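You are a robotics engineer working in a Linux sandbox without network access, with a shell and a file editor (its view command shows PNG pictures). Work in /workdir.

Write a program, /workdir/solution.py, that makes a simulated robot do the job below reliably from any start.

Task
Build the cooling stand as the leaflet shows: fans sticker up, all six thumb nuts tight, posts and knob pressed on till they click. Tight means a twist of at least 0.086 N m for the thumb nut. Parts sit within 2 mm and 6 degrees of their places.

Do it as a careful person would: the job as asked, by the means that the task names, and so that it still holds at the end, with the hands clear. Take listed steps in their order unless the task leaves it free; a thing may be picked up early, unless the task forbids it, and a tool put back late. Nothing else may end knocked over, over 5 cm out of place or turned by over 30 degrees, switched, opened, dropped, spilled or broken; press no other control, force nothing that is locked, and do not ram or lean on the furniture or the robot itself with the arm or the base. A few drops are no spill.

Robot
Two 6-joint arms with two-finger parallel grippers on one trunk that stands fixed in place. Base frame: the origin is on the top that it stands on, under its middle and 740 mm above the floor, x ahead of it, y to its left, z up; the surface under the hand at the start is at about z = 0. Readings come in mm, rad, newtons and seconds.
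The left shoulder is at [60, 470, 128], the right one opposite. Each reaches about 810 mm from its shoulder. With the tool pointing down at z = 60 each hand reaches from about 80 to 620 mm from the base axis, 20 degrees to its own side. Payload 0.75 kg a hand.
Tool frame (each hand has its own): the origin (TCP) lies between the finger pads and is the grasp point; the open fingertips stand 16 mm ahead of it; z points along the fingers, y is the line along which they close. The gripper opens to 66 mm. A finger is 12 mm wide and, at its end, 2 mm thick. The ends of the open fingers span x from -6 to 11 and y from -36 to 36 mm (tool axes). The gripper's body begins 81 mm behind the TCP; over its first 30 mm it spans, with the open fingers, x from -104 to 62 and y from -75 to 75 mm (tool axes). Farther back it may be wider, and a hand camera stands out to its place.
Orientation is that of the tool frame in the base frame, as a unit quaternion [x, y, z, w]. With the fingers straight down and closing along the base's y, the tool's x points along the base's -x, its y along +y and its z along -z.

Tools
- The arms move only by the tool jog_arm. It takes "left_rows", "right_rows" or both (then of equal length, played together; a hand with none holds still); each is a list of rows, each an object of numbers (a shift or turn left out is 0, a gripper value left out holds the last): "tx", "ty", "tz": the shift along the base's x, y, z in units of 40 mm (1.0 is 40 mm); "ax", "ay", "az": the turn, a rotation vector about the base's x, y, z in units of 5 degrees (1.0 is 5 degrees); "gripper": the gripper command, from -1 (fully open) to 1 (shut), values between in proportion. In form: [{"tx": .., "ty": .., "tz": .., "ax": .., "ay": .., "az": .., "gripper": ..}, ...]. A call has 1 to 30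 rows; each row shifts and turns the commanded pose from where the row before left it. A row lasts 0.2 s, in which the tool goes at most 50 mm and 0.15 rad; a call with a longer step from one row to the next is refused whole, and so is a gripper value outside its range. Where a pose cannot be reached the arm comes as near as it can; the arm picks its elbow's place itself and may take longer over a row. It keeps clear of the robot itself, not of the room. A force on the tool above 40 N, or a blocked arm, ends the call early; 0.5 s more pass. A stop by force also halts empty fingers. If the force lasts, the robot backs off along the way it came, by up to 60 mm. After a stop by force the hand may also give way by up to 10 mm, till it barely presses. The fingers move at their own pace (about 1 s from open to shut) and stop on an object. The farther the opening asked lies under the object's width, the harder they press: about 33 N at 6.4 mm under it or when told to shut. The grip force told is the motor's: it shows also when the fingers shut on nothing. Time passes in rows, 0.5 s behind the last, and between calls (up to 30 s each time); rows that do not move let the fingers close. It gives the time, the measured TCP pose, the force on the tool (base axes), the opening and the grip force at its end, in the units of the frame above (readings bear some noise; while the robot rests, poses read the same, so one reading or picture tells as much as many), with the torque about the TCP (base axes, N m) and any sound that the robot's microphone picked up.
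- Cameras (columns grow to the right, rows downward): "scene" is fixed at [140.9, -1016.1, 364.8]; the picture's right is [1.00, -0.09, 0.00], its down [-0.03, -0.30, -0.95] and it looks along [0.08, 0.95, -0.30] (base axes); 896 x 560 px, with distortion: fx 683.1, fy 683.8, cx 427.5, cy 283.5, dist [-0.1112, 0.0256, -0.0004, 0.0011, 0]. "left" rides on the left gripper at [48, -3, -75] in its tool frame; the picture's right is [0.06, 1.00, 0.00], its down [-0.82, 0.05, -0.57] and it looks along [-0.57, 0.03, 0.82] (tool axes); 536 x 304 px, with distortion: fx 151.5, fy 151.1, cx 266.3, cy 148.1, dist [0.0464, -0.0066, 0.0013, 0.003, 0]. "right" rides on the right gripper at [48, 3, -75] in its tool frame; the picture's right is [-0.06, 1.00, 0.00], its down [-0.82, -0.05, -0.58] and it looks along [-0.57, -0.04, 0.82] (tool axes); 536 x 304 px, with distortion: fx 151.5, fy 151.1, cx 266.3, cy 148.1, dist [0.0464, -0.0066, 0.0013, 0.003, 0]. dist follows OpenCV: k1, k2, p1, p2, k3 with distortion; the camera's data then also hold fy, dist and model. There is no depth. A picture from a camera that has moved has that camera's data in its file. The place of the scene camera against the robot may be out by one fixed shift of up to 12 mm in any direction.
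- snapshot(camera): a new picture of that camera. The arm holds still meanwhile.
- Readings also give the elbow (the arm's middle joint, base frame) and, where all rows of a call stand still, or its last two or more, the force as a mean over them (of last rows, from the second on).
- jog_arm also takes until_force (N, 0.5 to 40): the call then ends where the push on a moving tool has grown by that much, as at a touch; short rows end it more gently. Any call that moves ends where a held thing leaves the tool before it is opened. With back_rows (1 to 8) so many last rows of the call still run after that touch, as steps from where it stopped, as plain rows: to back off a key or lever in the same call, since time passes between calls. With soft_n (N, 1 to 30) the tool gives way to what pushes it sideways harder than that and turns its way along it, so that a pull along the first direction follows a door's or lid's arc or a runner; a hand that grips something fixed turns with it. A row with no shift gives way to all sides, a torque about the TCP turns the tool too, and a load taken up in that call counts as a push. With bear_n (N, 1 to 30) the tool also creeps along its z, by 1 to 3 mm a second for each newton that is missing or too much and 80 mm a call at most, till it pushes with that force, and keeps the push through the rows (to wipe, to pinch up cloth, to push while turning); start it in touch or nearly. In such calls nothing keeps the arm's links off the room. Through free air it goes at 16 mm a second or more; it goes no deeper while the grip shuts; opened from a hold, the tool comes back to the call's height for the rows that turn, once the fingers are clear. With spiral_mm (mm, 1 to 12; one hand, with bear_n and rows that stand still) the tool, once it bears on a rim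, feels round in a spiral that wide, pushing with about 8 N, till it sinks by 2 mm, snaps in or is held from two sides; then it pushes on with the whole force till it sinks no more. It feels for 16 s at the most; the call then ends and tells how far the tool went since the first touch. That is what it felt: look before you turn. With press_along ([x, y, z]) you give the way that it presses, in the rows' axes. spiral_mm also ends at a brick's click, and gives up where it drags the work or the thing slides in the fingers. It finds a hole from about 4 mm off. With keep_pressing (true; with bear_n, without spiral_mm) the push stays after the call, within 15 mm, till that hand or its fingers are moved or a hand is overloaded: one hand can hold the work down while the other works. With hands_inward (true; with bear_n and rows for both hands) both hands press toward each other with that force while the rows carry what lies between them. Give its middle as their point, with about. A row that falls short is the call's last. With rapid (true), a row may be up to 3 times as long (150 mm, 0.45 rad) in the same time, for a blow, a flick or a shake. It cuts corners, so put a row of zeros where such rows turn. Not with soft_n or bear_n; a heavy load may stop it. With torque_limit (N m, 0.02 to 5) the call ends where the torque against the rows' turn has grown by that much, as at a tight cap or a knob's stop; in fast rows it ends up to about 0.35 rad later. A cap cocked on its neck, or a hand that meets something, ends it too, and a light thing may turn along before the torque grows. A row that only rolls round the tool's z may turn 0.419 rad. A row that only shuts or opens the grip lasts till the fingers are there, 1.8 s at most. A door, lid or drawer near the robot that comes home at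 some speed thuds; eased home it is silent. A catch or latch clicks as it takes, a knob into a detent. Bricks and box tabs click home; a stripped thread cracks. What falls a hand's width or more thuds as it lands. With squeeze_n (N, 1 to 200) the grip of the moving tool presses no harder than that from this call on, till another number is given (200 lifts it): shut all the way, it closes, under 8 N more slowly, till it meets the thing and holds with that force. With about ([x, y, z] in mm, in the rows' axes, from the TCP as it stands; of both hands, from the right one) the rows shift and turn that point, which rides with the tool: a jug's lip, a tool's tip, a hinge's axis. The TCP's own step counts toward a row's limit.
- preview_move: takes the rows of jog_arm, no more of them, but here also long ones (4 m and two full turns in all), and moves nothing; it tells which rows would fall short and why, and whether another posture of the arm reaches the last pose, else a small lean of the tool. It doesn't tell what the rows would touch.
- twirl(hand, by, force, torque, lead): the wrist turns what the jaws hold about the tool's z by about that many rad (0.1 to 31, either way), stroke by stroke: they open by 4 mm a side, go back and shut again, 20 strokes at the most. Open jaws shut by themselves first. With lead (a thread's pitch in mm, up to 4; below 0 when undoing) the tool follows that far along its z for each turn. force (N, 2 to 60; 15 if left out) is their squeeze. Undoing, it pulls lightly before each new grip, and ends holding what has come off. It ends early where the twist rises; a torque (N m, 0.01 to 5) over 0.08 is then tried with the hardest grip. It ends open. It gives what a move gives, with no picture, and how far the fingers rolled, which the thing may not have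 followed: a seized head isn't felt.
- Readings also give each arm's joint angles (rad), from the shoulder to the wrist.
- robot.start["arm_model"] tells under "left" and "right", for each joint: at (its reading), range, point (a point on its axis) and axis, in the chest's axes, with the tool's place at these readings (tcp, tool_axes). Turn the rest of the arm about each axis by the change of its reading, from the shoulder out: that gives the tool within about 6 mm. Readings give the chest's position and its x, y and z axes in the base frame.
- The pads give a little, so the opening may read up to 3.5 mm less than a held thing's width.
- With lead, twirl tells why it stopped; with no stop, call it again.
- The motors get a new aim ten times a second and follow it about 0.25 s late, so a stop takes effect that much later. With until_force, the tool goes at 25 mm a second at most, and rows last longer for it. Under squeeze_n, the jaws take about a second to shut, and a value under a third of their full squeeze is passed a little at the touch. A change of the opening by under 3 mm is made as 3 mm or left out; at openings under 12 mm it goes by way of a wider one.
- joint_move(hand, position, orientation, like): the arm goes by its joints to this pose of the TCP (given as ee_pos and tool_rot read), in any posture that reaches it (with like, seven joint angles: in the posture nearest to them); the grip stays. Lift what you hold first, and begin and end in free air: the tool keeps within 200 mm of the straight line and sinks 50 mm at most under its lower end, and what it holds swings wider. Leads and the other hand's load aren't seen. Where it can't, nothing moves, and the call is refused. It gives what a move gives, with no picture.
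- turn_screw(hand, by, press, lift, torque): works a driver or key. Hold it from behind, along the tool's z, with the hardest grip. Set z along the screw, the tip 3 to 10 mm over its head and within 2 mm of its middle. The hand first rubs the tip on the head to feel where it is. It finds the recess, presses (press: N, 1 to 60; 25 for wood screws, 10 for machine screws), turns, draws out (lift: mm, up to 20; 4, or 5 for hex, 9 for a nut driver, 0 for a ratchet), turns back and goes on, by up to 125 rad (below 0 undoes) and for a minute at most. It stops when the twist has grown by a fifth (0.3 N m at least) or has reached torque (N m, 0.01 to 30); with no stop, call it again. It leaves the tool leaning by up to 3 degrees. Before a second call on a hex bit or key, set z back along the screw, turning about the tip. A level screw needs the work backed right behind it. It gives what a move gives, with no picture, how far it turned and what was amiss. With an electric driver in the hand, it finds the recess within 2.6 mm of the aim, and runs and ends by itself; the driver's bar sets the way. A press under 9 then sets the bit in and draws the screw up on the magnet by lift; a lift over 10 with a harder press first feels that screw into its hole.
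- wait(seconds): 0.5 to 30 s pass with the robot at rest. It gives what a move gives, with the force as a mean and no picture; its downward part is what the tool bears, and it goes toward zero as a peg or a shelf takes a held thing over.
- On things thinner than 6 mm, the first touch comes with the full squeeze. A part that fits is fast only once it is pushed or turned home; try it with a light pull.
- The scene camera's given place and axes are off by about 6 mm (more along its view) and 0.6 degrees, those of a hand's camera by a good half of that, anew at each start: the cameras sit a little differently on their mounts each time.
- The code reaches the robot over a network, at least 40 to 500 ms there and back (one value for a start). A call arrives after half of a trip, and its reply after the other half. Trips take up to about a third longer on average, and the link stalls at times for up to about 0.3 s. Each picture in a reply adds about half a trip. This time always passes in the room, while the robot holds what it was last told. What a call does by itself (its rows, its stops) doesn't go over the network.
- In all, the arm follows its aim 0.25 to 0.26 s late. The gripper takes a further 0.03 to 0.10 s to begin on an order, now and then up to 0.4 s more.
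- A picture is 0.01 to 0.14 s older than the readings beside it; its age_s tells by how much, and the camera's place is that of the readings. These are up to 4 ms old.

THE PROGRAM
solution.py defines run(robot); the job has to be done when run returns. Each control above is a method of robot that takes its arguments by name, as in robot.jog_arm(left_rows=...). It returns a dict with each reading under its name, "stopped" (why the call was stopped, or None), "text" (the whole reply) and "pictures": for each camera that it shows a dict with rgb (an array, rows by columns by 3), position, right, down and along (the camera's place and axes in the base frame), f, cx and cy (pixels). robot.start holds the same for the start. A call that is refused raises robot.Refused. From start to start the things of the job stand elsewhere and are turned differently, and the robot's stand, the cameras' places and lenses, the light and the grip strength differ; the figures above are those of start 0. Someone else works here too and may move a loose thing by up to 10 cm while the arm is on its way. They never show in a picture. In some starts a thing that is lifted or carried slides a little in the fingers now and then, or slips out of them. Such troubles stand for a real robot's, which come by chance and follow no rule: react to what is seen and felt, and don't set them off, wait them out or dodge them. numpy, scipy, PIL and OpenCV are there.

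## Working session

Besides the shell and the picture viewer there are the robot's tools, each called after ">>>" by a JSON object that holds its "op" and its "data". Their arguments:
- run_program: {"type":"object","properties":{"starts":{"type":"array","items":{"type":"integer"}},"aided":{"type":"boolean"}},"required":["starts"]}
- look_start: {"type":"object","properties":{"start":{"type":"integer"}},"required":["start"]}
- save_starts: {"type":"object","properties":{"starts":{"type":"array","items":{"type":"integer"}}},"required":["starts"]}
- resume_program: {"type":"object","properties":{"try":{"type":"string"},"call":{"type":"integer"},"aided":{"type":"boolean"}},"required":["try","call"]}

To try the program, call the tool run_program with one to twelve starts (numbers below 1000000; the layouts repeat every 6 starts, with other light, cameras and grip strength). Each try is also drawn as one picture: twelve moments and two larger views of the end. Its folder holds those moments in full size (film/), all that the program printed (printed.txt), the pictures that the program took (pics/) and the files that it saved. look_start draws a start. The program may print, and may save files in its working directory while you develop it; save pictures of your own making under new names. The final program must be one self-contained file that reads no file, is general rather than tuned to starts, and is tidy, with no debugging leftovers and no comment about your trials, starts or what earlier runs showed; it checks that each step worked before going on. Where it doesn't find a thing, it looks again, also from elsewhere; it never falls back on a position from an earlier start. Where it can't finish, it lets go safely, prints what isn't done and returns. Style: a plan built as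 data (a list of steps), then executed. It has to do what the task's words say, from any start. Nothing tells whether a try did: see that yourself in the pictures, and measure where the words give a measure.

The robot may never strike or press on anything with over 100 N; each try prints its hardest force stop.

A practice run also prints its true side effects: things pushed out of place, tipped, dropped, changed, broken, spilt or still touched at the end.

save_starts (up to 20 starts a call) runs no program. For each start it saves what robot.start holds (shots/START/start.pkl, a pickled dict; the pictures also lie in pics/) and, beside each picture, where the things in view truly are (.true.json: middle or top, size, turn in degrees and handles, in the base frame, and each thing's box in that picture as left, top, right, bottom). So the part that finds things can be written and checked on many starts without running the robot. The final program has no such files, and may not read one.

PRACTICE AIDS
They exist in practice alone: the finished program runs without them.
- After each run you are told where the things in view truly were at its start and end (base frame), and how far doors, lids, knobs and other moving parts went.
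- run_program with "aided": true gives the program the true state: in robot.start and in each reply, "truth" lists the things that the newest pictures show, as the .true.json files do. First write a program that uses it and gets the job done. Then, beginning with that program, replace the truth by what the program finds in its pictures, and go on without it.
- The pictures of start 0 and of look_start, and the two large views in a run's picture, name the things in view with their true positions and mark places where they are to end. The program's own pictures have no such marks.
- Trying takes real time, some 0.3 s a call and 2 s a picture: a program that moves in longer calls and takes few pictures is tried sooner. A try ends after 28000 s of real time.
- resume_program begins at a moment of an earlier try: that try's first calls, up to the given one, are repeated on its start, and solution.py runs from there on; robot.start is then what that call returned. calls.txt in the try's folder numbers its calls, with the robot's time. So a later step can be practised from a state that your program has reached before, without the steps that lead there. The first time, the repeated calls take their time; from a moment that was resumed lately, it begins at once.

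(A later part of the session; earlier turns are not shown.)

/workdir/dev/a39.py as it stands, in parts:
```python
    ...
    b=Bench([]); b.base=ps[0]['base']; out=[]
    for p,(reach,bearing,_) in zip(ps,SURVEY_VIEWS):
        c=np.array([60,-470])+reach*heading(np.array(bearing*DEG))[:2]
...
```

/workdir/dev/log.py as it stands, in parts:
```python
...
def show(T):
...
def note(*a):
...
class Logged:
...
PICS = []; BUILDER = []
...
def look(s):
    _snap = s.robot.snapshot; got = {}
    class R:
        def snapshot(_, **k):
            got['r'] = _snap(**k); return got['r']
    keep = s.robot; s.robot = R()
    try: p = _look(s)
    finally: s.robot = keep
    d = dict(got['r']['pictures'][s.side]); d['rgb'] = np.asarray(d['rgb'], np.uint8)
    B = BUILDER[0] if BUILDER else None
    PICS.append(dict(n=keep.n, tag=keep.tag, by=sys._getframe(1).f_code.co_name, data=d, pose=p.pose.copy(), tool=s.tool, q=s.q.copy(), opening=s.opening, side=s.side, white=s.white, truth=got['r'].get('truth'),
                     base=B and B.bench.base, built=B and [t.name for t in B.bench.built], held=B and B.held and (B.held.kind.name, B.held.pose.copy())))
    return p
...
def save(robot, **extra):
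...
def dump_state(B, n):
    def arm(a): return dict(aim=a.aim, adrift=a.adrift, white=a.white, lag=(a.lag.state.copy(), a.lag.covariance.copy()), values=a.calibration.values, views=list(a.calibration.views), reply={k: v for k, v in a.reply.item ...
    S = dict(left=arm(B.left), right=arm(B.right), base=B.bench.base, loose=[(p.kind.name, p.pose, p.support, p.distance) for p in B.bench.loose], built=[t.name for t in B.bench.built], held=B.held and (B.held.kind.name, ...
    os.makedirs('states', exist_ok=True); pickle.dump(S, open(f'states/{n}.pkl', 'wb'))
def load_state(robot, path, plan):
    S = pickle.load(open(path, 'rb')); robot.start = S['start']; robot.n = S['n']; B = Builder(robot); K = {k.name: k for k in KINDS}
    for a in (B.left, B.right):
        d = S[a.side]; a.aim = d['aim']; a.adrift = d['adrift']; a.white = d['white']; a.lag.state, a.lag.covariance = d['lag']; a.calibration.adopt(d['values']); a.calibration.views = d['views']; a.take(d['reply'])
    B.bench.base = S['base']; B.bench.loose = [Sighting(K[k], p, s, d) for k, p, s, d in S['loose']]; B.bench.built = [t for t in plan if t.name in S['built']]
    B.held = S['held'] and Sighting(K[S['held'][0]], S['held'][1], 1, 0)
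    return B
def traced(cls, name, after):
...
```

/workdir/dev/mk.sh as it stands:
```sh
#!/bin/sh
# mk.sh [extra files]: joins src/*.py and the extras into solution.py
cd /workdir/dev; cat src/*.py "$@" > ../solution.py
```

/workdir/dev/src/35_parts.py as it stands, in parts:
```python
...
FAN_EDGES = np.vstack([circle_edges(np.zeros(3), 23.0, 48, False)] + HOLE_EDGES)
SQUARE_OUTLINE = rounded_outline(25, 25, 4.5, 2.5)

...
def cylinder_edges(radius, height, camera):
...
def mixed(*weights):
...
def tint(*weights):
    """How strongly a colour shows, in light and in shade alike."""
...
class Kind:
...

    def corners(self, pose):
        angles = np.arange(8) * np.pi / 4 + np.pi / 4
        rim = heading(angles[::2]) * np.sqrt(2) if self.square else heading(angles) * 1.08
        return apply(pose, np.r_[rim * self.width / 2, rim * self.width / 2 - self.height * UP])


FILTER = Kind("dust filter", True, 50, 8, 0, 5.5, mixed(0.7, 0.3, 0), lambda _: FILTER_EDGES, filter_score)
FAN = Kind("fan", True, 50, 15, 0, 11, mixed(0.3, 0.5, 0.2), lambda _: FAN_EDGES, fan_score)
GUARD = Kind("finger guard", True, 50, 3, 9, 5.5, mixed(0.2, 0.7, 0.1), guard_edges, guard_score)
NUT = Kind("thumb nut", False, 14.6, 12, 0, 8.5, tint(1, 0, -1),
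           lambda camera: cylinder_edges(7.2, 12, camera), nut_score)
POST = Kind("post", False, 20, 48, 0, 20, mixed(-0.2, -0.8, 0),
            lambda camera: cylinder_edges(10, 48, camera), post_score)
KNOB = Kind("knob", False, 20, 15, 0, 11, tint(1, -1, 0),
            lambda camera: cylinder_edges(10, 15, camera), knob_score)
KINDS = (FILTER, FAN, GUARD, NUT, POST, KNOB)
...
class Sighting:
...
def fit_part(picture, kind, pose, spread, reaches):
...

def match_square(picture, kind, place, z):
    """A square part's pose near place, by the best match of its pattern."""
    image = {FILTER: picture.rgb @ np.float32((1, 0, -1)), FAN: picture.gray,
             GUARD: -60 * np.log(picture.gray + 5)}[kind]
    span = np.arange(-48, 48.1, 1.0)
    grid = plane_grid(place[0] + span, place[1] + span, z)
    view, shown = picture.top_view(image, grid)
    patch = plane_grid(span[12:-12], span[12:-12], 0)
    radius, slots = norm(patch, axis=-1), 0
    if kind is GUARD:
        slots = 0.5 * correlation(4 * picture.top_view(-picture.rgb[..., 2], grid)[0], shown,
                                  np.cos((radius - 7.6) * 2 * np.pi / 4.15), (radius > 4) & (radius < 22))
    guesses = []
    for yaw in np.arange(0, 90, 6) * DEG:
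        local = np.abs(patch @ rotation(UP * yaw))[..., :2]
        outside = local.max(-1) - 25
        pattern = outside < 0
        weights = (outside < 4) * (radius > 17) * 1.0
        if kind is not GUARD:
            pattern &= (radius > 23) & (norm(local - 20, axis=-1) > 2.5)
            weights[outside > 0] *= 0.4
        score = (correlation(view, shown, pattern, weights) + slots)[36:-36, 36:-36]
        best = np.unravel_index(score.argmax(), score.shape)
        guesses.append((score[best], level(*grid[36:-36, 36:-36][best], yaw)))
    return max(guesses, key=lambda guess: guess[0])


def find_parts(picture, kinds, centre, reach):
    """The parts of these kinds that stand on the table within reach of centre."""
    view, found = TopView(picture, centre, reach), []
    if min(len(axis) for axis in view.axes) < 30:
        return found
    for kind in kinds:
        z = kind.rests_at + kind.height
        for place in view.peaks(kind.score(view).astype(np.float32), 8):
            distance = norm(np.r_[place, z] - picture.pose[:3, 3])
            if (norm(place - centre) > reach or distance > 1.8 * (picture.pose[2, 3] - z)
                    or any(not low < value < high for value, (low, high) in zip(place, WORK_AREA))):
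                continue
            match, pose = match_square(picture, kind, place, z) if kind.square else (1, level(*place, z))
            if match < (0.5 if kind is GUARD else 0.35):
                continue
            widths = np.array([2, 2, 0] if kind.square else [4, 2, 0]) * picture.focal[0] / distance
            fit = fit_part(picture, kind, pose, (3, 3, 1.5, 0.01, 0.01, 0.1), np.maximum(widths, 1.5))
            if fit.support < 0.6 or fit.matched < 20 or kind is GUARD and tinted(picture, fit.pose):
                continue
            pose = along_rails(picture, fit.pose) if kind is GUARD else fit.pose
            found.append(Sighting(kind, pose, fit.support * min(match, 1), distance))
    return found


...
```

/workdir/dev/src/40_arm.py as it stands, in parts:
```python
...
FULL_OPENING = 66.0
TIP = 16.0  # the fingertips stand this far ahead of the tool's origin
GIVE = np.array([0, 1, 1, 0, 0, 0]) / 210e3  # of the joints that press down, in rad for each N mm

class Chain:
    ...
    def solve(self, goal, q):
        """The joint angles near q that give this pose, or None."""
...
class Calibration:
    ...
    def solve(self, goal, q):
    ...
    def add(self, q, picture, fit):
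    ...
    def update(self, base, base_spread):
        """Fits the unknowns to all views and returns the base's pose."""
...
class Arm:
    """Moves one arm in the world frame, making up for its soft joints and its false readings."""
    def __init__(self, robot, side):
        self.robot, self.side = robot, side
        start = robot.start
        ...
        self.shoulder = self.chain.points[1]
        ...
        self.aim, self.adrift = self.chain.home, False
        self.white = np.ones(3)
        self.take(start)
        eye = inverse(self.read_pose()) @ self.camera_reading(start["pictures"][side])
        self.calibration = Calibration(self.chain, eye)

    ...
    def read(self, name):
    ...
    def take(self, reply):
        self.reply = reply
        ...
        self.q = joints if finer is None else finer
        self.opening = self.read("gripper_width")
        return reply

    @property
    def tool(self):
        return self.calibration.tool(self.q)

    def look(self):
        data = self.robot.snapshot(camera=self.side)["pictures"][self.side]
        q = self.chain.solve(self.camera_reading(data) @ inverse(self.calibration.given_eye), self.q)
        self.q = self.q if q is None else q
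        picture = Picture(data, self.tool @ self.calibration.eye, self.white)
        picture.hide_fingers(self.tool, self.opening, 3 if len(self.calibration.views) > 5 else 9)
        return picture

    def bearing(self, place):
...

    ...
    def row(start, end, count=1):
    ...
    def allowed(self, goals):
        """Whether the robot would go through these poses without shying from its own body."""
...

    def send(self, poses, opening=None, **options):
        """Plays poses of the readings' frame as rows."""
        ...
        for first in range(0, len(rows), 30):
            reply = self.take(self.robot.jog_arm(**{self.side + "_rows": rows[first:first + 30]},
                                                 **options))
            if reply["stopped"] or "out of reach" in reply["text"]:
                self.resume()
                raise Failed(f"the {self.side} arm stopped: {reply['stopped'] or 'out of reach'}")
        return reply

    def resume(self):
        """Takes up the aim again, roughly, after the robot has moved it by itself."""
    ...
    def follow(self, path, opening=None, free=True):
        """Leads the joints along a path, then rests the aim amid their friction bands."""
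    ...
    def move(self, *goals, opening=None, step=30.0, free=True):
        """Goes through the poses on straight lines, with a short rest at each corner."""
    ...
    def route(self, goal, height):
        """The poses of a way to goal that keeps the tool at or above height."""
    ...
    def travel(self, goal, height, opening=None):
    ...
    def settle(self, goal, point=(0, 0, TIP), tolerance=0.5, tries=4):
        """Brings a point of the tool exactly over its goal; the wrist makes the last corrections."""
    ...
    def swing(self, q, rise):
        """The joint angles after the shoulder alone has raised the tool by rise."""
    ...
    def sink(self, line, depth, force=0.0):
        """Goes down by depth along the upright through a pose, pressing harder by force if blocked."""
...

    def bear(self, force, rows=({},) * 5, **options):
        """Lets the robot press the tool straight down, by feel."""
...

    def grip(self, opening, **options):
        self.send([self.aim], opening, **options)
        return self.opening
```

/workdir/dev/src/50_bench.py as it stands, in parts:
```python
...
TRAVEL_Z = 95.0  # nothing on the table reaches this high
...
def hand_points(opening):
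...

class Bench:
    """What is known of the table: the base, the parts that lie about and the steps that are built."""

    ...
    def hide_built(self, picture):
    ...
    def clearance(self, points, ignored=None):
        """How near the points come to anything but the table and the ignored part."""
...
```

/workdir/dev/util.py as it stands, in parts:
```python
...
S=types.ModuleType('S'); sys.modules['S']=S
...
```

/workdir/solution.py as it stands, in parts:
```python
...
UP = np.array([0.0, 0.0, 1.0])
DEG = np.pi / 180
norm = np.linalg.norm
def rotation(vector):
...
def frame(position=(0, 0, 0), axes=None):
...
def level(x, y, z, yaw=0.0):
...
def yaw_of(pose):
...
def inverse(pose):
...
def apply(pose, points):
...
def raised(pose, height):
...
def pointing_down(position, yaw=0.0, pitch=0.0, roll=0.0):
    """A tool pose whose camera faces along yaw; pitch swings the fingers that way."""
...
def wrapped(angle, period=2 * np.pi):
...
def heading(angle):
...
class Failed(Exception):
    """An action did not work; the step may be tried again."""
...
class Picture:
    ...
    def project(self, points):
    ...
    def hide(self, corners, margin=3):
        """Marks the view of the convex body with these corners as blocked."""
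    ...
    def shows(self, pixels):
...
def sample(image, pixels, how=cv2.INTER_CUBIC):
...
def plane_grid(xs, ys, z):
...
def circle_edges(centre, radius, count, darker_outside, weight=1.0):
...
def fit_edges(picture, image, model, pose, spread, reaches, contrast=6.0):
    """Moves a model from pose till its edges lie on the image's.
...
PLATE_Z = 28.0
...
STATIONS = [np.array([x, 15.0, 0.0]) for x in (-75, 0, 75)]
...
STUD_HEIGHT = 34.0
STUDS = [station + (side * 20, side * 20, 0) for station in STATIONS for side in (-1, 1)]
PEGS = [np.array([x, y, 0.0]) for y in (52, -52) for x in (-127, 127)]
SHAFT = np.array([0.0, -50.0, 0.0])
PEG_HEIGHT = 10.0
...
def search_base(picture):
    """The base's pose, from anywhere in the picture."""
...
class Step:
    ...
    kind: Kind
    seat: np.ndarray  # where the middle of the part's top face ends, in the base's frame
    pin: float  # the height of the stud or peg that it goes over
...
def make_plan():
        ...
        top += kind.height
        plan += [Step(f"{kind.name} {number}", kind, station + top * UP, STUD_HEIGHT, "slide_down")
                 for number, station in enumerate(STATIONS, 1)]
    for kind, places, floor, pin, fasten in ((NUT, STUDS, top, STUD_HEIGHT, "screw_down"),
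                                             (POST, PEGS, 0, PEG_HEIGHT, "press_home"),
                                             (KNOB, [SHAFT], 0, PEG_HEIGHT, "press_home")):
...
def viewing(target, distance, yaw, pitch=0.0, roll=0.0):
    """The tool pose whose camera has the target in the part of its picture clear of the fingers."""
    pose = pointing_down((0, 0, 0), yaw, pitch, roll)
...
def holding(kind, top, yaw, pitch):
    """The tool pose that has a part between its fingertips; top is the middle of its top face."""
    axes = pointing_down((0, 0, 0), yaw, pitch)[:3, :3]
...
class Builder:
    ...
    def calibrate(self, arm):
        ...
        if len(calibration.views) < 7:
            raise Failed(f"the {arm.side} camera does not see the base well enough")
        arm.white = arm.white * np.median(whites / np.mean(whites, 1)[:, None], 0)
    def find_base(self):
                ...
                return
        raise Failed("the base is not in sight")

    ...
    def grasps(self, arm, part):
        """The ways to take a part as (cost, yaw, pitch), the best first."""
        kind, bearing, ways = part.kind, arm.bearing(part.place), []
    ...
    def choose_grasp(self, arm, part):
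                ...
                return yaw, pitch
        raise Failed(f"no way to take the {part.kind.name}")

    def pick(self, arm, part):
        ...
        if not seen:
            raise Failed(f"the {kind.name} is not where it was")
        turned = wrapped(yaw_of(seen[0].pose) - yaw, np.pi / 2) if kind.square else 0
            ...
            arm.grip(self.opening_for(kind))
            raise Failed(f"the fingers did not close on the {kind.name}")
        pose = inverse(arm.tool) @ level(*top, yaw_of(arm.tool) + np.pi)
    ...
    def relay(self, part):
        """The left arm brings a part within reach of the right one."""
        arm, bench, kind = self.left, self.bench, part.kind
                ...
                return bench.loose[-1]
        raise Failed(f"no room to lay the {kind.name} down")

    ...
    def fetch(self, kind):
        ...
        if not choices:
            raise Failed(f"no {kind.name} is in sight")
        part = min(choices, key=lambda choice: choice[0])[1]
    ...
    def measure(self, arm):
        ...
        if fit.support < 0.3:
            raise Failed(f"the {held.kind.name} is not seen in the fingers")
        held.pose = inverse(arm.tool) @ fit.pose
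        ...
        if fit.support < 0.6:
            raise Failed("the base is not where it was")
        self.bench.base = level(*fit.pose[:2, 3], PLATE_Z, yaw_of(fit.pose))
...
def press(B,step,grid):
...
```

View /workdir/v/a.png

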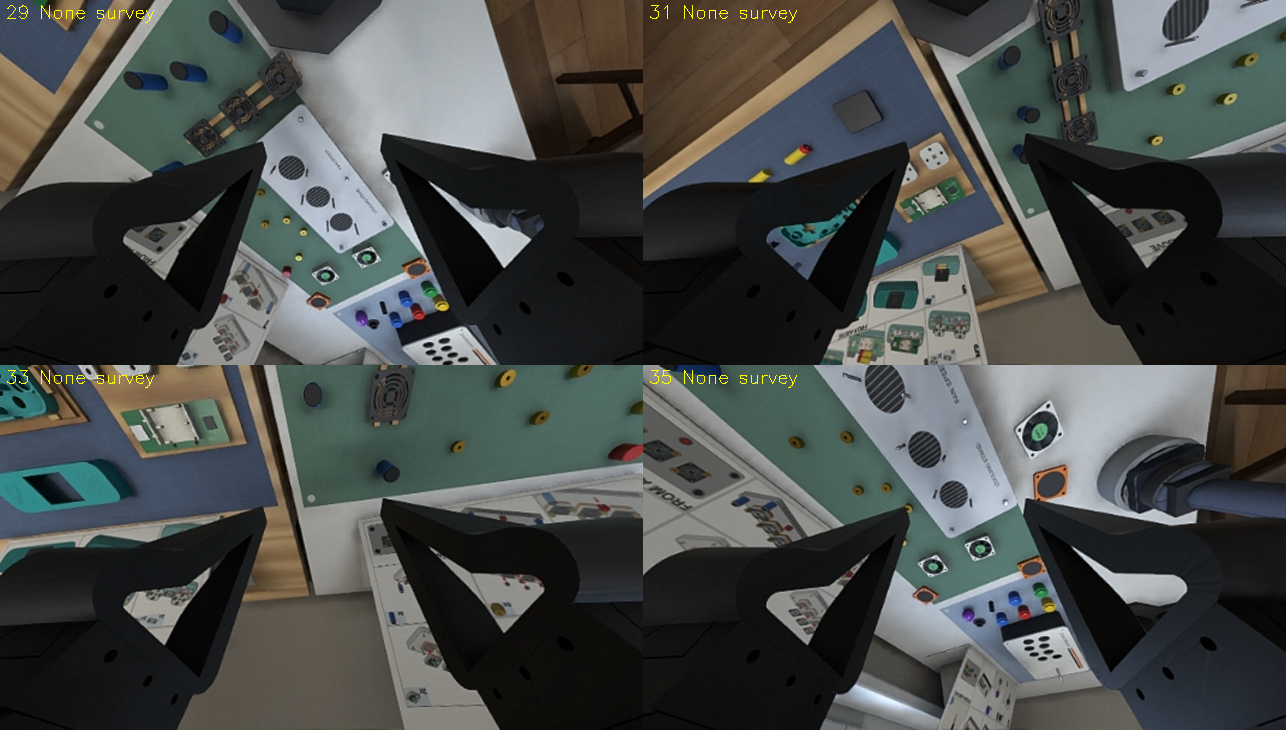

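```bash
cd /workdir/dev; cp -r src src_ctx3; python3 - <<'E'
p='src/35_parts.py'; s=open(p).read()
s=s.replace('''NUT = Kind("thumb nut", False, 14.6, 12, 0, 8.5, tint(1, 0, -1),
           lambda camera: cylinder_edges(7.2, 12, camera), nut_score)''','''NUT = Kind("thumb nut", False, 14.5, 12, 0, 9, mixed(1, 0, -0.5), lambda _: NUT_EDGES, nut_score)''')
s=s.replace('''KNOB = Kind("knob", False, 20, 15, 0, 11, tint(1, -1, 0),
            lambda camera: cylinder_edges(10, 15, camera), knob_score)''','''KNOB = Kind("knob", False, 20, 16, 0, 12, tint(1, -1, 0),
            lambda camera: cylinder_edges(10, 16, camera), knob_score)''')
s=s.replace('''SQUARE_OUTLINE = ''','''NUT_EDGES = np.vstack([circle_edges(np.zeros(3), 7.25, 32, True), circle_edges(np.zeros(3), 1.85, 8, False, 2)])
SQUARE_OUTLINE = ''')
s=s.replace("fit = fit_part(picture, kind, pose, (3, 3, 1.5, 0.01, 0.01, 0.1), np.maximum(widths, 1.5))","""fit = fit_part(picture, kind, pose, (3, 3, kind.width / 35, 0.01, 0.01, 0.1),
                           np.maximum(widths, 1.5))""")
s=s.replace('''def match_square(''','''def fit_outline(picture, kind, pose, spread):
    """Fits a round part by its dark outline against the white plate."""
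    return fit_edges(picture, -picture.rgb.min(2), lambda camera: cylinder_edges(kind.width / 2, kind.height, camera),
                     pose, (*spread, 1e-4), (5, 3, 2, 1.5), 8.0)


def match_square(''')
open(p,'w').write(s)

p='src/40_arm.py'; s=open(p).read()
s=s.replace("GIVE = np.array([0, 1, 1, 0, 0, 0]) / 210e3  # of the joints that press down, in rad for each N mm","GIVE = np.array([0, 1, 1, 0, 5, 0]) / 210e3  # of the joints that press down, in rad for each N mm")
s=s.replace('''        self.white = np.ones(3)
''','''        self.white = np.ones(3)
        self.held = None  # the part in its fingers, with its pose in the tool frame
        self.sounds = ""
''')
s=s.replace('''        self.opening = self.read("gripper_width")
''','''        self.opening = self.read("gripper_width")
        self.sounds += str(reply.get("heard", ""))
''')
a=s.index('    def bear(self, force'); b=s.index('    def grip(self')
s=s[:a]+'''    def press(self, line, bottom, most):
        """Sinks till the tool is down at bottom, something snaps home or most newtons do not move it."""
        force = 0
        while force <= most and self.tool[2, 3] > bottom and "snap" not in self.sounds:
            if self.sink(line, min(3, self.tool[2, 3] - bottom + 1.5), force) < 0.7:
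                force += 4
        self.sink(line, 0)

    def roll(self, angle, pace=0.41, **options):
        """Turns the wrist alone, by pace in each row; returns why it was stopped, if it was."""
        count = int(abs(angle) / pace) + 1
        rows = [self.row(self.aim, self.aim @ level(0, 0, 0, angle / count)) for _ in range(count)]
        self.aim = self.aim @ level(0, 0, 0, angle)
        reply = self.take(self.robot.jog_arm(**{self.side + "_rows": rows}, **options))
        if reply["stopped"] or "out of reach" in reply["text"]:
            self.resume()
        return reply["stopped"]

    def rise(self, height):
        self.move(raised(self.tool, height), step=10, free=False)

'''+s[b:]
s=s.replace('''    def grip(self, opening, **options):
        self.send([self.aim], opening, **options)''','''    def grip(self, opening):
        self.send([self.aim], opening)''')
s=s.replace("def send(self, poses, opening=None, **options):","def send(self, poses, opening=None):")
s=s.replace('''            reply = self.take(self.robot.jog_arm(**{self.side + "_rows": rows[first:first + 30]},
                                                 **options))''','''            reply = self.take(self.robot.jog_arm(**{self.side + "_rows": rows[first:first + 30]}))''')
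s=s.replace('''                raise Failed(f"the {self.side} arm stopped: {reply['stopped'] or 'out of reach'}")
        return reply
''','''                raise Failed(f"the {self.side} arm stopped: {reply['stopped'] or 'out of reach'}")
''')
open(p,'w').write(s)
E
cat > src/60_builder.py <<'E'
# ---------------------------------------------------------------------------- the plan

@dataclass(frozen=True, eq=False)
class Step:
    name: str
    kind: Kind
    seat: np.ndarray  # where the middle of the part's top face ends, in the base's frame
    pin: float  # the height of the stud or peg that it goes over
    play: float  # how far it slides down that pin
    actions: tuple  # the builder's methods that put it on, fasten it and check it


def make_plan():
    plan, top = [], 0.0
    for kind in (FILTER, FAN, GUARD):
        plan += [Step(f"{kind.name} {number}", kind, station + (top + kind.height) * UP, STUD_HEIGHT,
                      STUD_HEIGHT - top, ("put_on", "check")) for number, station in enumerate(STATIONS, 1)]
        top += kind.height
    for kind, places, floor, pin, play, fasten in ((NUT, STUDS, top, STUD_HEIGHT, 4, "screw_down"),
                                                   (POST, PEGS, 0, PEG_HEIGHT, 8.5, "press_home"),
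                                                   (KNOB, [SHAFT], 0, PEG_HEIGHT, 8.5, "press_home")):
        plan += [Step(f"{kind.name} {number}", kind, place + (floor + kind.height) * UP, pin, play,
                      ("put_on", fasten, "check")) for number, place in enumerate(places, 1)]
    return plan


# Views of the base: the point on it (x, y), the camera's distance, its yaw, pitch and roll in degrees.
CALIBRATION_VIEWS = [
    (0, 10, 250, 0, -8, 0), (0, 10, 230, 35, 0, 8), (40, 10, 200, 60, -10, -10), (-60, 10, 190, 20, 18, 0),
    (-70, 10, 190, -25, 0, 18), (0, 10, 200, -55, -5, 0), (70, 10, 190, -25, 15, -15),
    (80, 10, 180, 15, -22, -5), (0, 10, 175, 0, 5, 22), (-20, 10, 175, 10, -25, 0),
    (0, 10, 175, 0, 20, -15), (0, 10, 260, 10, 10, 0)]
# The points of the table from which it is searched for parts.
SURVEY_POINTS = [(260, -480), (410, -480), (420, -350), (300, -380), (190, -330), (150, -200), (410, -210),
                 (410, -80), (280, -60), (150, -70), (210, 70), (370, 60)]
PAD_MIDDLE = 1.5  # along the tool's x
WIND = 2.7  # the wrist turns a nut from this far one way to this far the other way


def viewing(target, distance, yaw, pitch=0.0, roll=0.0):
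    """The tool pose whose camera has the target in the part of its picture clear of the fingers."""
    pose = pointing_down((0, 0, 0), yaw, pitch, roll)
    return frame(target - apply(pose, (48 - 0.26 * distance, 0, -75 + 0.966 * distance)), pose[:3, :3])


def holding(kind, top, yaw, pitch=0.0):
    """The tool pose that has a part between its fingertips; top is the middle of its top face."""
    axes = pointing_down((0, 0, 0), yaw, pitch)[:3, :3]
    depth = kind.grip_depth - 5 * abs(np.sin(pitch))
    pads = top - 0.6 * depth * UP
    return frame(pads - axes @ (PAD_MIDDLE, 0, TIP - 0.4 * depth), axes)


class PinSearch:
    """Where a pin may lie against the place where it was seen, given where it was not felt."""

    def __init__(self):
        span = np.arange(-4, 4.1, 0.25)
        self.places = plane_grid(span, span, 0)
        distance = norm(self.places, axis=-1)
        self.belief = np.exp(-0.5 * (distance / 0.6) ** 2) + 0.08 * np.exp(-0.5 * (distance / 1.6) ** 2)

    def best(self):
        return self.places.reshape(-1, 3)[cv2.GaussianBlur(self.belief, (0, 0), 2.4).argmax()]

    def missed(self, offset):
        self.belief *= 1 - 0.85 * np.exp(-(norm(self.places[..., :2] - offset[:2], axis=-1) / 0.9) ** 4)


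# ---------------------------------------------------------------------------- the builder

class Builder:
    def __init__(self, robot):
        self.left, self.right = Arm(robot, "left"), Arm(robot, "right")
        self.bench = Bench([self.left.shoulder, self.right.shoulder])
        self.middle = 0.0  # where the right fingers meet, along the tool's y
        self.surveys = 0

    # ------------------------------------------------------------ looking

    def park(self, arm):
        arm.travel(pointing_down((330, 0.88 * arm.shoulder[1], 270)), 150)

    def look_at(self, arm, target, distance, yaw, pitch=0.0, roll=0.0):
        """A picture of a point, from as nearly that way as the arm can reach; None if it cannot."""
        view = viewing(target, distance, yaw, pitch, roll)
        back = frame(target, rotation(heading(arm.bearing(target) - np.pi / 2) * 5 * DEG)) @ frame(-target)
        for _ in range(10):
            if (arm.solve(view) is not None and self.bench.clearance(apply(view, hand_points(FULL_OPENING))) > 12
                    and arm.allowed(arm.route(view, 120)[1:])):
                arm.travel(view, 120, None if arm.held else FULL_OPENING)
                return arm.look()
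            view = back @ view
        return None

    def find_base(self):
        arm = self.right
        for place in ((260, -220), (260, -350), (260, -100)):
            arm.travel(viewing(np.r_[place, PLATE_Z], 300, 0, -8 * DEG), 150)
            picture = arm.look()
            fit = search_base(picture)
            if fit.support > 0.7:
                arm.calibration.add(arm.q, picture, fit)
                self.bench.base = arm.calibration.update(level(*fit.pose[:2, 3], PLATE_Z, yaw_of(fit.pose)),
                                                         (100, 100, 1))
                return
        raise Failed("the base is not in sight")

    def calibrate(self, arm):
        bench, calibration, whites = self.bench, arm.calibration, []
        base_spread = (100, 100, 1) if arm is self.right else (0.1, 0.1, 0.0005)
        for x, y, distance, yaw, pitch, roll in CALIBRATION_VIEWS:
            target = apply(bench.base, (x, y, 0))
            target -= max(norm((target - arm.shoulder)[:2]) - 620, 0) * heading(arm.bearing(target))
            facing = yaw_of(bench.base) + np.pi / 2 if arm is self.right else arm.bearing(target)
            picture = self.look_at(arm, target, distance, facing + yaw * DEG, pitch * DEG, roll * DEG)
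            if picture is None:
                continue
            bench.hide_built(picture)
            fit = fit_edges(picture, picture.gray, base_edges, bench.base, [15, 15, 15, 0.08, 0.08, 0.08],
                            (7, 5, 3, 2, 1.5))
            if fit.support < 0.7:
                fit = search_base(picture)
            if fit.support > 0.7:
                calibration.add(arm.q, picture, fit)
                bench.base = calibration.update(bench.base, base_spread)
                pixels = picture.project(apply(fit.pose, plane_grid(np.arange(-40, 41, 20), [-25], 0)))
                whites += list(sample(picture.rgb, pixels)[0][picture.shows(pixels)])
        if len(calibration.views) < 7:
            raise Failed(f"the {arm.side} camera does not see the base well enough")
        arm.white = arm.white * np.median(whites / np.mean(whites, 1)[:, None], 0)

    def survey(self):
        """Looks the table over for loose parts, each time from other places."""
        arm = self.right
        turn, distance = ((0, 240), (35, 215), (-35, 270))[self.surveys % 3]
        self.surveys += 1
        for place in SURVEY_POINTS:
            picture = self.look_at(arm, np.r_[place, 0.0], distance, arm.bearing(place) + turn * DEG)
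            if picture is not None:
                self.bench.note(picture, KINDS, place, 220)

    def locate_base(self, picture):
        """The base's pose as this picture shows it."""
        bench = self.bench
        bench.hide_built(picture)
        fit = fit_edges(picture, picture.gray, base_edges, bench.base, (3, 3, 0.5, 0.002, 0.002, 0.02),
                        (5, 3, 2, 1.5))
        note('   base', round(fit.support, 2), round(fit.matched), show(fit.pose))
        if fit.support < 0.6:
            raise Failed("the base is not where it was")
        bench.base = level(*fit.pose[:2, 3], PLATE_Z, yaw_of(fit.pose))
        return fit.pose

    # ------------------------------------------------------------ taking parts

    def grasps(self, arm, part):
        """The ways to take a part as (cost, yaw, pitch), the best first."""
        kind, bearing, ways = part.kind, arm.bearing(part.place), []
        turns = (0, 180) if kind is GUARD else range(0, 360, 90 if kind.square else 15)
        hand = hand_points(kind.opening)
        for turn, pitch in itertools.product(turns, (0, -8, 8, -15, 15, -22, 22)):
            yaw = (yaw_of(part.pose) if kind.square else bearing) + turn * DEG
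            spin = abs(wrapped(yaw - bearing)) / DEG
            tool = holding(kind, part.pose[:3, 3], yaw, pitch * DEG)
            if spin < 155 and arm.solve(raised(tool, TRAVEL_Z + 40)) is not None and arm.solve(tool) is not None:
                room = self.bench.clearance(apply(tool, hand), part)
                ways.append((crowding(room) + 0.02 * spin + 0.3 * abs(pitch), yaw, pitch * DEG))
        return sorted(ways)

    def choose_grasp(self, arm, part):
        for _, yaw, pitch in self.grasps(arm, part)[:25]:
            tool = holding(part.kind, part.pose[:3, 3], yaw, pitch)
            inward = frame(-6 * heading(arm.bearing(part.place)))
            if arm.allowed([inward @ pose for pose in arm.route(tool, part.kind.travel_height)[1:]]):
                return yaw, pitch
        raise Failed(f"no way to take the {part.kind.name}")

    def hover(self, arm, part, height, kinds):
        """Looks at a part from above the way to take it; returns it as seen now, and that way."""
        kind = part.kind
        yaw, pitch = self.choose_grasp(arm, part)
        goal = raised(holding(kind, part.pose[:3, 3], yaw, pitch), kind.grip_depth + height)
        near = norm((goal - arm.tool)[:2, 3]) < 30
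        arm.travel(goal, 0 if near else kind.travel_height, kind.opening)
        self.bench.loose.remove(part)
        for seen in self.bench.note(arm.look(), kinds, part.place, 140):
            if seen.kind is kind and norm(seen.place - part.place) < 15:
                turned = wrapped(yaw_of(seen.pose) - yaw, np.pi / 2) if kind.square else 0
                return seen, yaw + turned, pitch
        raise Failed(f"the {kind.name} is not where it was")

    def pick(self, arm, part):
        kind = part.kind
        part, _, _ = self.hover(arm, part, TRAVEL_Z - part.pose[2, 3], KINDS)
        part, yaw, pitch = self.hover(arm, part, 25, [kind])
        top = part.pose[:3, 3]
        tool = holding(kind, top, yaw, pitch)
        arm.move(raised(tool, kind.grip_depth + 8))
        arm.settle(raised(tool, kind.grip_depth + 4), tolerance=0.8, tries=3)
        arm.move(tool, step=8, free=False)
        arm.settle(tool, tolerance=0.8)
        self.bench.loose.remove(part)
        if not kind.fills(arm.grip(0)):
            raise Failed(f"the fingers did not close on the {kind.name}")
        pose = inverse(arm.tool) @ level(*top, yaw_of(arm.tool) + np.pi)
        pose[1, 3] = self.middle if arm is self.right else 0
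        arm.held = Sighting(kind, pose, 1, 0)
        arm.rise(25)

    def put_down(self, arm):
        """Sets the held part on a free spot of the table, where the right arm can take it well."""
        bench, kind = self.bench, arm.held.kind
        spots = []
        for x, y in itertools.product(np.arange(100, 420, 15.0), np.arange(-520, 120, 15.0)):
            reaches = [norm((x, y) - each.shoulder[:2]) for each in (arm, self.right)]
            rim = np.array([x, y, 0]) + (kind.width / 2 + 12) * heading(np.arange(12) * np.pi / 6)
            spots.append((0.15 * sum(max(0, reach - 545, 220 - reach) for reach in reaches)
                          + 0.01 * norm((x, y) - arm.tool[:2, 3]) + max(0, 20 - bench.clearance(rim)), x, y))
        for _, x, y in sorted(spots)[:30]:
            pose = level(x, y, kind.height, arm.bearing((x, y)))
            tool = pose @ inverse(arm.held.pose)
            if arm.allowed(arm.route(tool, kind.travel_height)[1:]):
                arm.travel(raised(tool, 15), kind.travel_height)
                arm.settle(raised(tool, 6), tolerance=1, tries=2)
                arm.move(raised(tool, -1), step=4, free=False)
                self.release(arm)
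                bench.loose.append(Sighting(kind, pose, 0.5, 300))
                return bench.loose[-1]
        raise Failed(f"no room to lay the {kind.name} down")

    def relay(self, part):
        """The left arm brings a part within reach of the right one."""
        self.park(self.right)
        if len(self.left.calibration.views) < 7:
            self.calibrate(self.left)
        self.pick(self.left, part)
        part = self.put_down(self.left)
        self.park(self.left)
        return part

    def release(self, arm):
        kind, arm.held = arm.held.kind, None
        arm.grip(kind.opening)
        arm.rise(kind.grip_depth + 12)

    def fetch(self, kind):
        if not any(part.kind is kind for part in self.bench.loose):
            self.survey()
        choices = [(min([way[0] for way in self.grasps(self.right, part)[:1]] + [100]) - 10 * part.support, part)
                   for part in self.bench.loose if part.kind is kind]
        if not choices:
            raise Failed(f"no {kind.name} is in sight")
        part = min(choices, key=lambda choice: choice[0])[1]
        ways = self.grasps(self.right, part)
        if not ways or ways[0][2] > 10 * DEG and norm(part.place - self.right.shoulder[:2]) > 570:
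            part = self.relay(part)
        self.pick(self.right, part)

    # ------------------------------------------------------------ putting parts on

    def best_turn(self, step, held):
        """The part's turn against the base that leaves the hand most room at its seat."""
        arm, bench, kind = self.right, self.bench, step.kind
        ahead = arm.bearing(bench.seat(step)[:3, 3]) - yaw_of(bench.base)

        def cost(turn):
            tool = bench.base @ level(*step.seat, turn) @ inverse(held)
            room = bench.clearance(apply(raised(tool, 10 if kind.square else 0), hand_points(kind.opening)))
            return (crowding(room) * (not kind.square) + 0.05 * abs(wrapped(turn - ahead)) / DEG
                    + 100 * (arm.solve(raised(tool, 60)) is None))

        return min(np.arange(0, 360, 90 if kind.square else 10) * DEG, key=cost)

    def measure_held(self, picture):
        """Finds how the part sits in the right fingers."""
        arm = self.right
        held, pose = arm.held, arm.tool @ arm.held.pose
        if held.kind.square:
            fit = fit_part(picture, held.kind, pose, (3, 1, 2, 0.01, 0.1, 0.02), (7, 5, 3, 2, 1.5))
        else:
            fit = fit_outline(picture, held.kind, pose, (3, 0.3, 0.05, 0.003, 0.05 if held.kind is POST else 0.003))
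        note('   held', arm.robot.n, round(fit.support, 2), round(fit.matched), show(inverse(pose) @ fit.pose),
             (inverse(arm.tool) @ fit.pose)[:3, 3])
        if fit.support < 0.3:
            raise Failed(f"the {held.kind.name} is not seen in the fingers")
        held.pose = inverse(arm.tool) @ fit.pose
        if held.kind.square:
            self.middle = held.pose[1, 3]

    def line_up(self, step):
        """Brings the held part over its pin; returns the tool's pose at which the two touch."""
        arm, bench, kind = self.right, self.bench, step.kind
        touching = level(*step.seat[:2], step.pin + kind.height, self.best_turn(step, arm.held.pose))
        if not kind.square:
            backdrop = np.array([np.clip(step.seat[0], -100, 100), -30, 44 + kind.height])
            showing = frame(backdrop - 22 * touching[:3, 0], touching[:3, :3])
            arm.travel(bench.base @ showing @ inverse(arm.held.pose), kind.travel_height)
            self.measure_held(arm.look())
        arm.travel(raised(bench.base @ touching @ inverse(arm.held.pose), 10), kind.travel_height)
        picture = arm.look()
        if kind.square:
            self.measure_held(picture)
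        picture.hide(kind.corners(arm.tool @ arm.held.pose))
        return self.locate_base(picture) @ touching @ inverse(arm.held.pose)

    def feel_in(self, step, touching):
        """Sets the part down lightly, where its pin most likely is, till it sinks over the pin."""
        arm, search = self.right, PinSearch()
        underside = apply(arm.held.pose, -step.kind.height * UP)
        top, enough = touching[2, 3], min(0.6 * step.play, 4)
        for _ in range(12):
            goal = frame(search.best() + (top - touching[2, 3]) * UP) @ touching
            arm.settle(arm.calibration.tool(arm.swing(arm.solve(goal), 3)), underside)
            arm.follow([arm.swing(arm.q, top - depth - arm.tool[2, 3]) for depth in (0, 3)], free=False)
            height = np.inf
            while top - enough < arm.tool[2, 3] < height - 0.6:
                height = arm.tool[2, 3]
                arm.follow([arm.swing(arm.q, -3)], free=False)
            note('   tap', arm.robot.n, search.best()[:2], apply(arm.tool, underside) - apply(touching, underside))
            if arm.tool[2, 3] <= top - enough:
                return top
            search.missed(apply(arm.tool, underside) - apply(touching, underside))
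            top = max(top, arm.tool[2, 3])
            arm.follow([arm.swing(arm.q, top + 3 - arm.tool[2, 3])], free=False)
        raise Failed(f"the {step.kind.name} does not go over its pin")

    def put_on(self, step):
        arm, kind = self.right, step.kind
        if step in self.bench.built:
            return
        if arm.held is None:
            self.fetch(kind)
        touching = self.line_up(step)
        arm.sounds = ""
        top = self.feel_in(step, touching)
        bottom = top - step.play + max(kind.grip_depth - kind.height, 0)
        arm.press(frame(arm.tool[:3, 3], touching[:3, :3]), bottom, 8 if kind.square else 0)
        note('   short', arm.robot.n, arm.tool[2, 3] - bottom)
        self.bench.built.append(step)
        self.release(arm)

    def screw_down(self, step):
        """Turns the nut in strokes of the wrist till its twist stops two of them."""
        arm, limits = self.right, [0.06, 0.1, 0.13, 0.16, 0.2]
        top = self.bench.seat(step)[:3, 3]
        tool = holding(NUT, top, arm.bearing(top) + WIND) @ frame((PAD_MIDDLE, 0, 0))
        for stroke in range(18):
            if arm.adrift or stroke == 0:
                arm.travel(raised(tool, 20), tool[2, 3] + 20, 24)
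                arm.move(raised(tool, 4), step=8)
            else:
                arm.roll(-WIND - arm.q[5])
            arm.settle(tool, tolerance=0.8, tries=3)
            if not NUT.fills(arm.grip(0)):
                raise Failed("the fingers did not close on the nut")
            arm.follow([arm.swing(arm.q, -1.5)], free=False)
            start = arm.q[5]
            before = apply(inverse(arm.tool), top)
            stopped = arm.roll(WIND - start if len(limits) == 5 else 1.0, 0.2 if len(limits) == 5 else 0.05, torque_limit=limits[0])
            note('   stroke', arm.robot.n, limits[0], round(arm.q[5] - start, 2), before, apply(inverse(arm.tool), top), arm.opening, arm.read('moment')[2], stopped, arm.sounds)
            arm.grip(24)
            if stopped or len(limits) < 5:
                arm.look()
                note('    truth', [(t['centre'], t['yaw']) for t in PICS[-1]['truth'] or [] if 'nut' in t['name'] and t['centre'][2] > 30][-2:])
                limits = limits[1:] if stopped and (len(limits) == 5 or arm.q[5] - start < 0.9) else []
                if not limits:
                    break
        arm.rise(20)

    def press_home(self, step):
        """Presses on the part's top with the shut fingertips till it snaps home."""
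        arm = self.right
        if "snap" in arm.sounds:
            return
        top = self.bench.seat(step)[:3, 3]
        tool = pointing_down(top, arm.bearing(top)) @ frame((-2.5, 0, -TIP))
        arm.travel(raised(tool, 12), tool[2, 3] + 12, 0)
        arm.grip(0)
        arm.settle(raised(tool, 5), tolerance=0.8)
        arm.press(tool, tool[2, 3] - 4, 32)
        note('   pressed', arm.robot.n, arm.tool[:3, 3] - tool[:3, 3], arm.sounds)
        arm.rise(15)
        if "snap" not in arm.sounds:
            raise Failed(f"the {step.kind.name} did not click")

    def check(self, step):
        """Makes sure in a picture that the part sits at its place."""
        arm, bench, kind = self.right, self.bench, step.kind
        top = bench.seat(step)[:3, 3]
        picture = self.look_at(arm, top, 140, arm.bearing(top))
        clear = picture.clear.copy()
        seat = self.locate_base(picture) @ frame(step.seat)
        picture.clear = clear
        fit = fit_part(picture, kind, seat, (0.4, 0.4, 3, 0.03, 0.03, 0.02), (4, 3, 2, 1.5))
        note('   check', arm.robot.n, round(fit.support, 2), round(fit.matched), show(inverse(seat) @ fit.pose))

    def recover(self):
        """After a failure: notes what has left the fingers, and lifts the hands clear."""
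        for arm in (self.left, self.right):
            if arm.held and not arm.held.kind.fills(arm.opening):
                arm.held = None
            if arm.tool[2, 3] < TRAVEL_Z + TIP:
                if not arm.held:
                    arm.grip(min(arm.opening + 12, FULL_OPENING))
                arm.rise(TRAVEL_Z + TIP + 10 - arm.tool[2, 3])
        if self.left.held:
            self.put_down(self.left)
        if self.left.tool[1, 3] < 300:
            self.park(self.left)
E
python3 - <<'E'
p='/workdir/dev/src/35_parts.py'; s=open(p).read()
s=s.replace('''    def corners(self, pose):''','''    @property
    def opening(self):
        return min(self.width + 16, FULL_OPENING)

    @property
    def travel_height(self):
        return TRAVEL_Z + TIP + max(self.height - self.grip_depth, 0)

    def fills(self, opening):
        return self.width - 4.5 < opening < self.width + 2

    def corners(self, pose):''')
open(p,'w').write(s)
p='/workdir/dev/src/50_bench.py'; s=open(p).read()
s=s.replace('''class Bench:''','''def crowding(room):
    return max(0, 12 - room) + 3 * max(0, 4 - room)


class Bench:''')
open(p,'w').write(s)
p='/workdir/dev/log.py'; s=open(p).read()
s=s.replace("held=B and B.held and (B.held.kind.name, B.held.pose.copy())","held=s.held and (s.held.kind.name, s.held.pose.copy())")
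s=s.replace("held=B.held and (B.held.kind.name, B.held.pose), n=n","held=B.right.held and (B.right.held.kind.name, B.right.held.pose), middle=B.middle, n=n")
s=s.replace("B.held = S['held'] and","B.middle = S.get('middle', .85); B.right.held = S['held'] and")
s=s.replace("by=sys._getframe(1).f_code.co_name","by=sys._getframe(1 + (sys._getframe(1).f_code.co_name == 'look_at')).f_code.co_name")
s='\n'.join(l for l in s.split('\n') if "'bear'" not in l)
open(p,'w').write(s)
E
cat > e11.py <<'E'
traced(Builder,'choose_grasp',lambda s,r,arm,p: note('  grasp',arm.side,p.kind.name,p.pose[:3,3],np.degrees(r)))
traced(Builder,'survey',lambda s,r: note('survey',s.right.robot.n,[(p.kind.name[-4:],p.place.round().tolist(),round(p.support,2)) for p in s.bench.loose]))
def run(robot):
    robot=Logged(robot); plan=make_plan()
    try:
        if robot.start['t']>1:
            B=load_state(robot,STATE,plan); BUILDER.append(B); plan=[t for t in plan if t not in B.bench.built and t.name in ONLY]
        else:
            B=Builder(robot); BUILDER.append(B); B.park(B.left); B.find_base(); B.calibrate(B.right); B.survey(); dump_state(B,robot.n)
        for step in plan:
            for attempt in range(5):
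                robot.tag=step.name; note(step.name,robot.n,'t',B.right.reply['t'])
                try:
                    if attempt: B.recover()
                    for action in step.actions: getattr(B,action)(step)
                    break
                except Failed as f:
                    note('  FAILED',robot.n,f); print(step.name,str(f)[:90]); B.right.look()
            else: return
            dump_state(B,robot.n)
        B.park(B.right)
    finally: save(robot)
STATE='/workdir/runs/013_start1/states/423.pkl'; ONLY=['thumb nut 1','thumb nut 6','post 1','knob 1']
E
./mk.sh log.py e11.py; python3 -c "import ast;ast.parse(open('../solution.py').read())"; python3 -m pyflakes ../solution.py 2>/dev/null | head; sed -i 's/for p,(reach,bearing,_) in zip(ps,SURVEY_VIEWS):/for p in ps:/; s/c=np.array(\[60,-470\]).*/c=p["pose"][:2,3]/' a39.py; python3 a39.py 014_start2 014_start3 017_start0 | grep Counter
```

```text
014_start2 Counter({'nut': 6, 'guard': 4, 'filter': 3, 'fan': 3, 'post': 2, 'knob': 1})
014_start3 Counter({'nut': 6, 'post': 4, 'filter': 3, 'fan': 3, 'guard': 1, 'knob': 1})
017_start0 Counter({'nut': 6, 'post': 3, 'fan': 3, 'filter': 3, 'guard': 2, 'knob': 1})
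```

>>> {"op": "resume_program", "data": {"try": "013_start1", "call": 423, "aided": true}}

```text
start 1: the program ran to its end; ended at 1531 s after 355 calls; force stops 0; side effects: none; picture: runs/019_start1/film.png
truly, at the start (base frame, mm): cooling stand base middle [258.0, -204.0, 31.0], turned -87.0 degrees; dust filter middle [95.0, -29.0, 4.0], turned -55.0 degrees; white fan middle [179.0, -5.0, 8.0], turned -99.0 degrees; finger guard middle [269.0, -416.0, 11.0], turned -96.0 degrees; dust filter middle [212.0, 108.0, 4.0], turned -75.0 degrees; white fan middle [256.0, -3.0, 8.0], turned -76.0 degrees; finger guard middle [351.0, -425.0, 11.0], turned -96.0 degrees; dust filter middle [308.0, 114.0, 4.0], turned -89.0 degrees; white fan middle [414.0, -20.0, 8.0], turned -74.0 degrees; finger guard middle [432.0, -434.0, 11.0], turned -96.0 degrees; thumb nut middle [312.0, 1.0, 6.0], turned 90.0 degrees; thumb nut middle [434.0, -184.0, 6.0], turned 111.0 degrees; thumb nut middle [367.0, -115.0, 6.0], turned 115.0 degrees; thumb nut middle [431.0, -243.0, 6.0], turned 63.0 degrees; thumb nut middle [377.0, -239.0, 6.0], turned 102.0 degrees; thumb nut middle [393.0, -282.0, 6.0], turned 78.0 degrees
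truly, at the end (base frame, mm): cooling stand base middle [256.0, -205.0, 31.0], turned -87.0 degrees; dust filter middle [271.0, -204.0, 32.0], turned 4.0 degrees; white fan middle [266.0, -129.0, 43.0], turned -87.0 degrees; finger guard middle [271.0, -204.0, 52.0], turned 3.0 degrees; dust filter middle [266.0, -129.0, 32.0], turned 3.0 degrees; white fan middle [276.0, -278.0, 43.0], turned -86.0 degrees; finger guard middle [266.0, -130.0, 52.0], turned 4.0 degrees; dust filter middle [276.0, -279.0, 32.0], turned -86.0 degrees; white fan middle [271.0, -204.0, 43.0], turned 3.0 degrees; finger guard middle [276.0, -278.0, 52.0], turned -86.0 degrees; thumb nut middle [312.0, 1.0, 6.0], turned 90.0 degrees; thumb nut middle [434.0, -184.0, 6.0], turned 111.0 degrees; thumb nut middle [296.0, -298.0, 60.0], turned 61.0 degrees; thumb nut middle [431.0, -243.0, 6.0], turned 63.0 degrees; thumb nut middle [245.0, -110.0, 60.0], turned 59.0 degrees; thumb nut middle [393.0, -282.0, 6.0], turned 78.0 degrees
```

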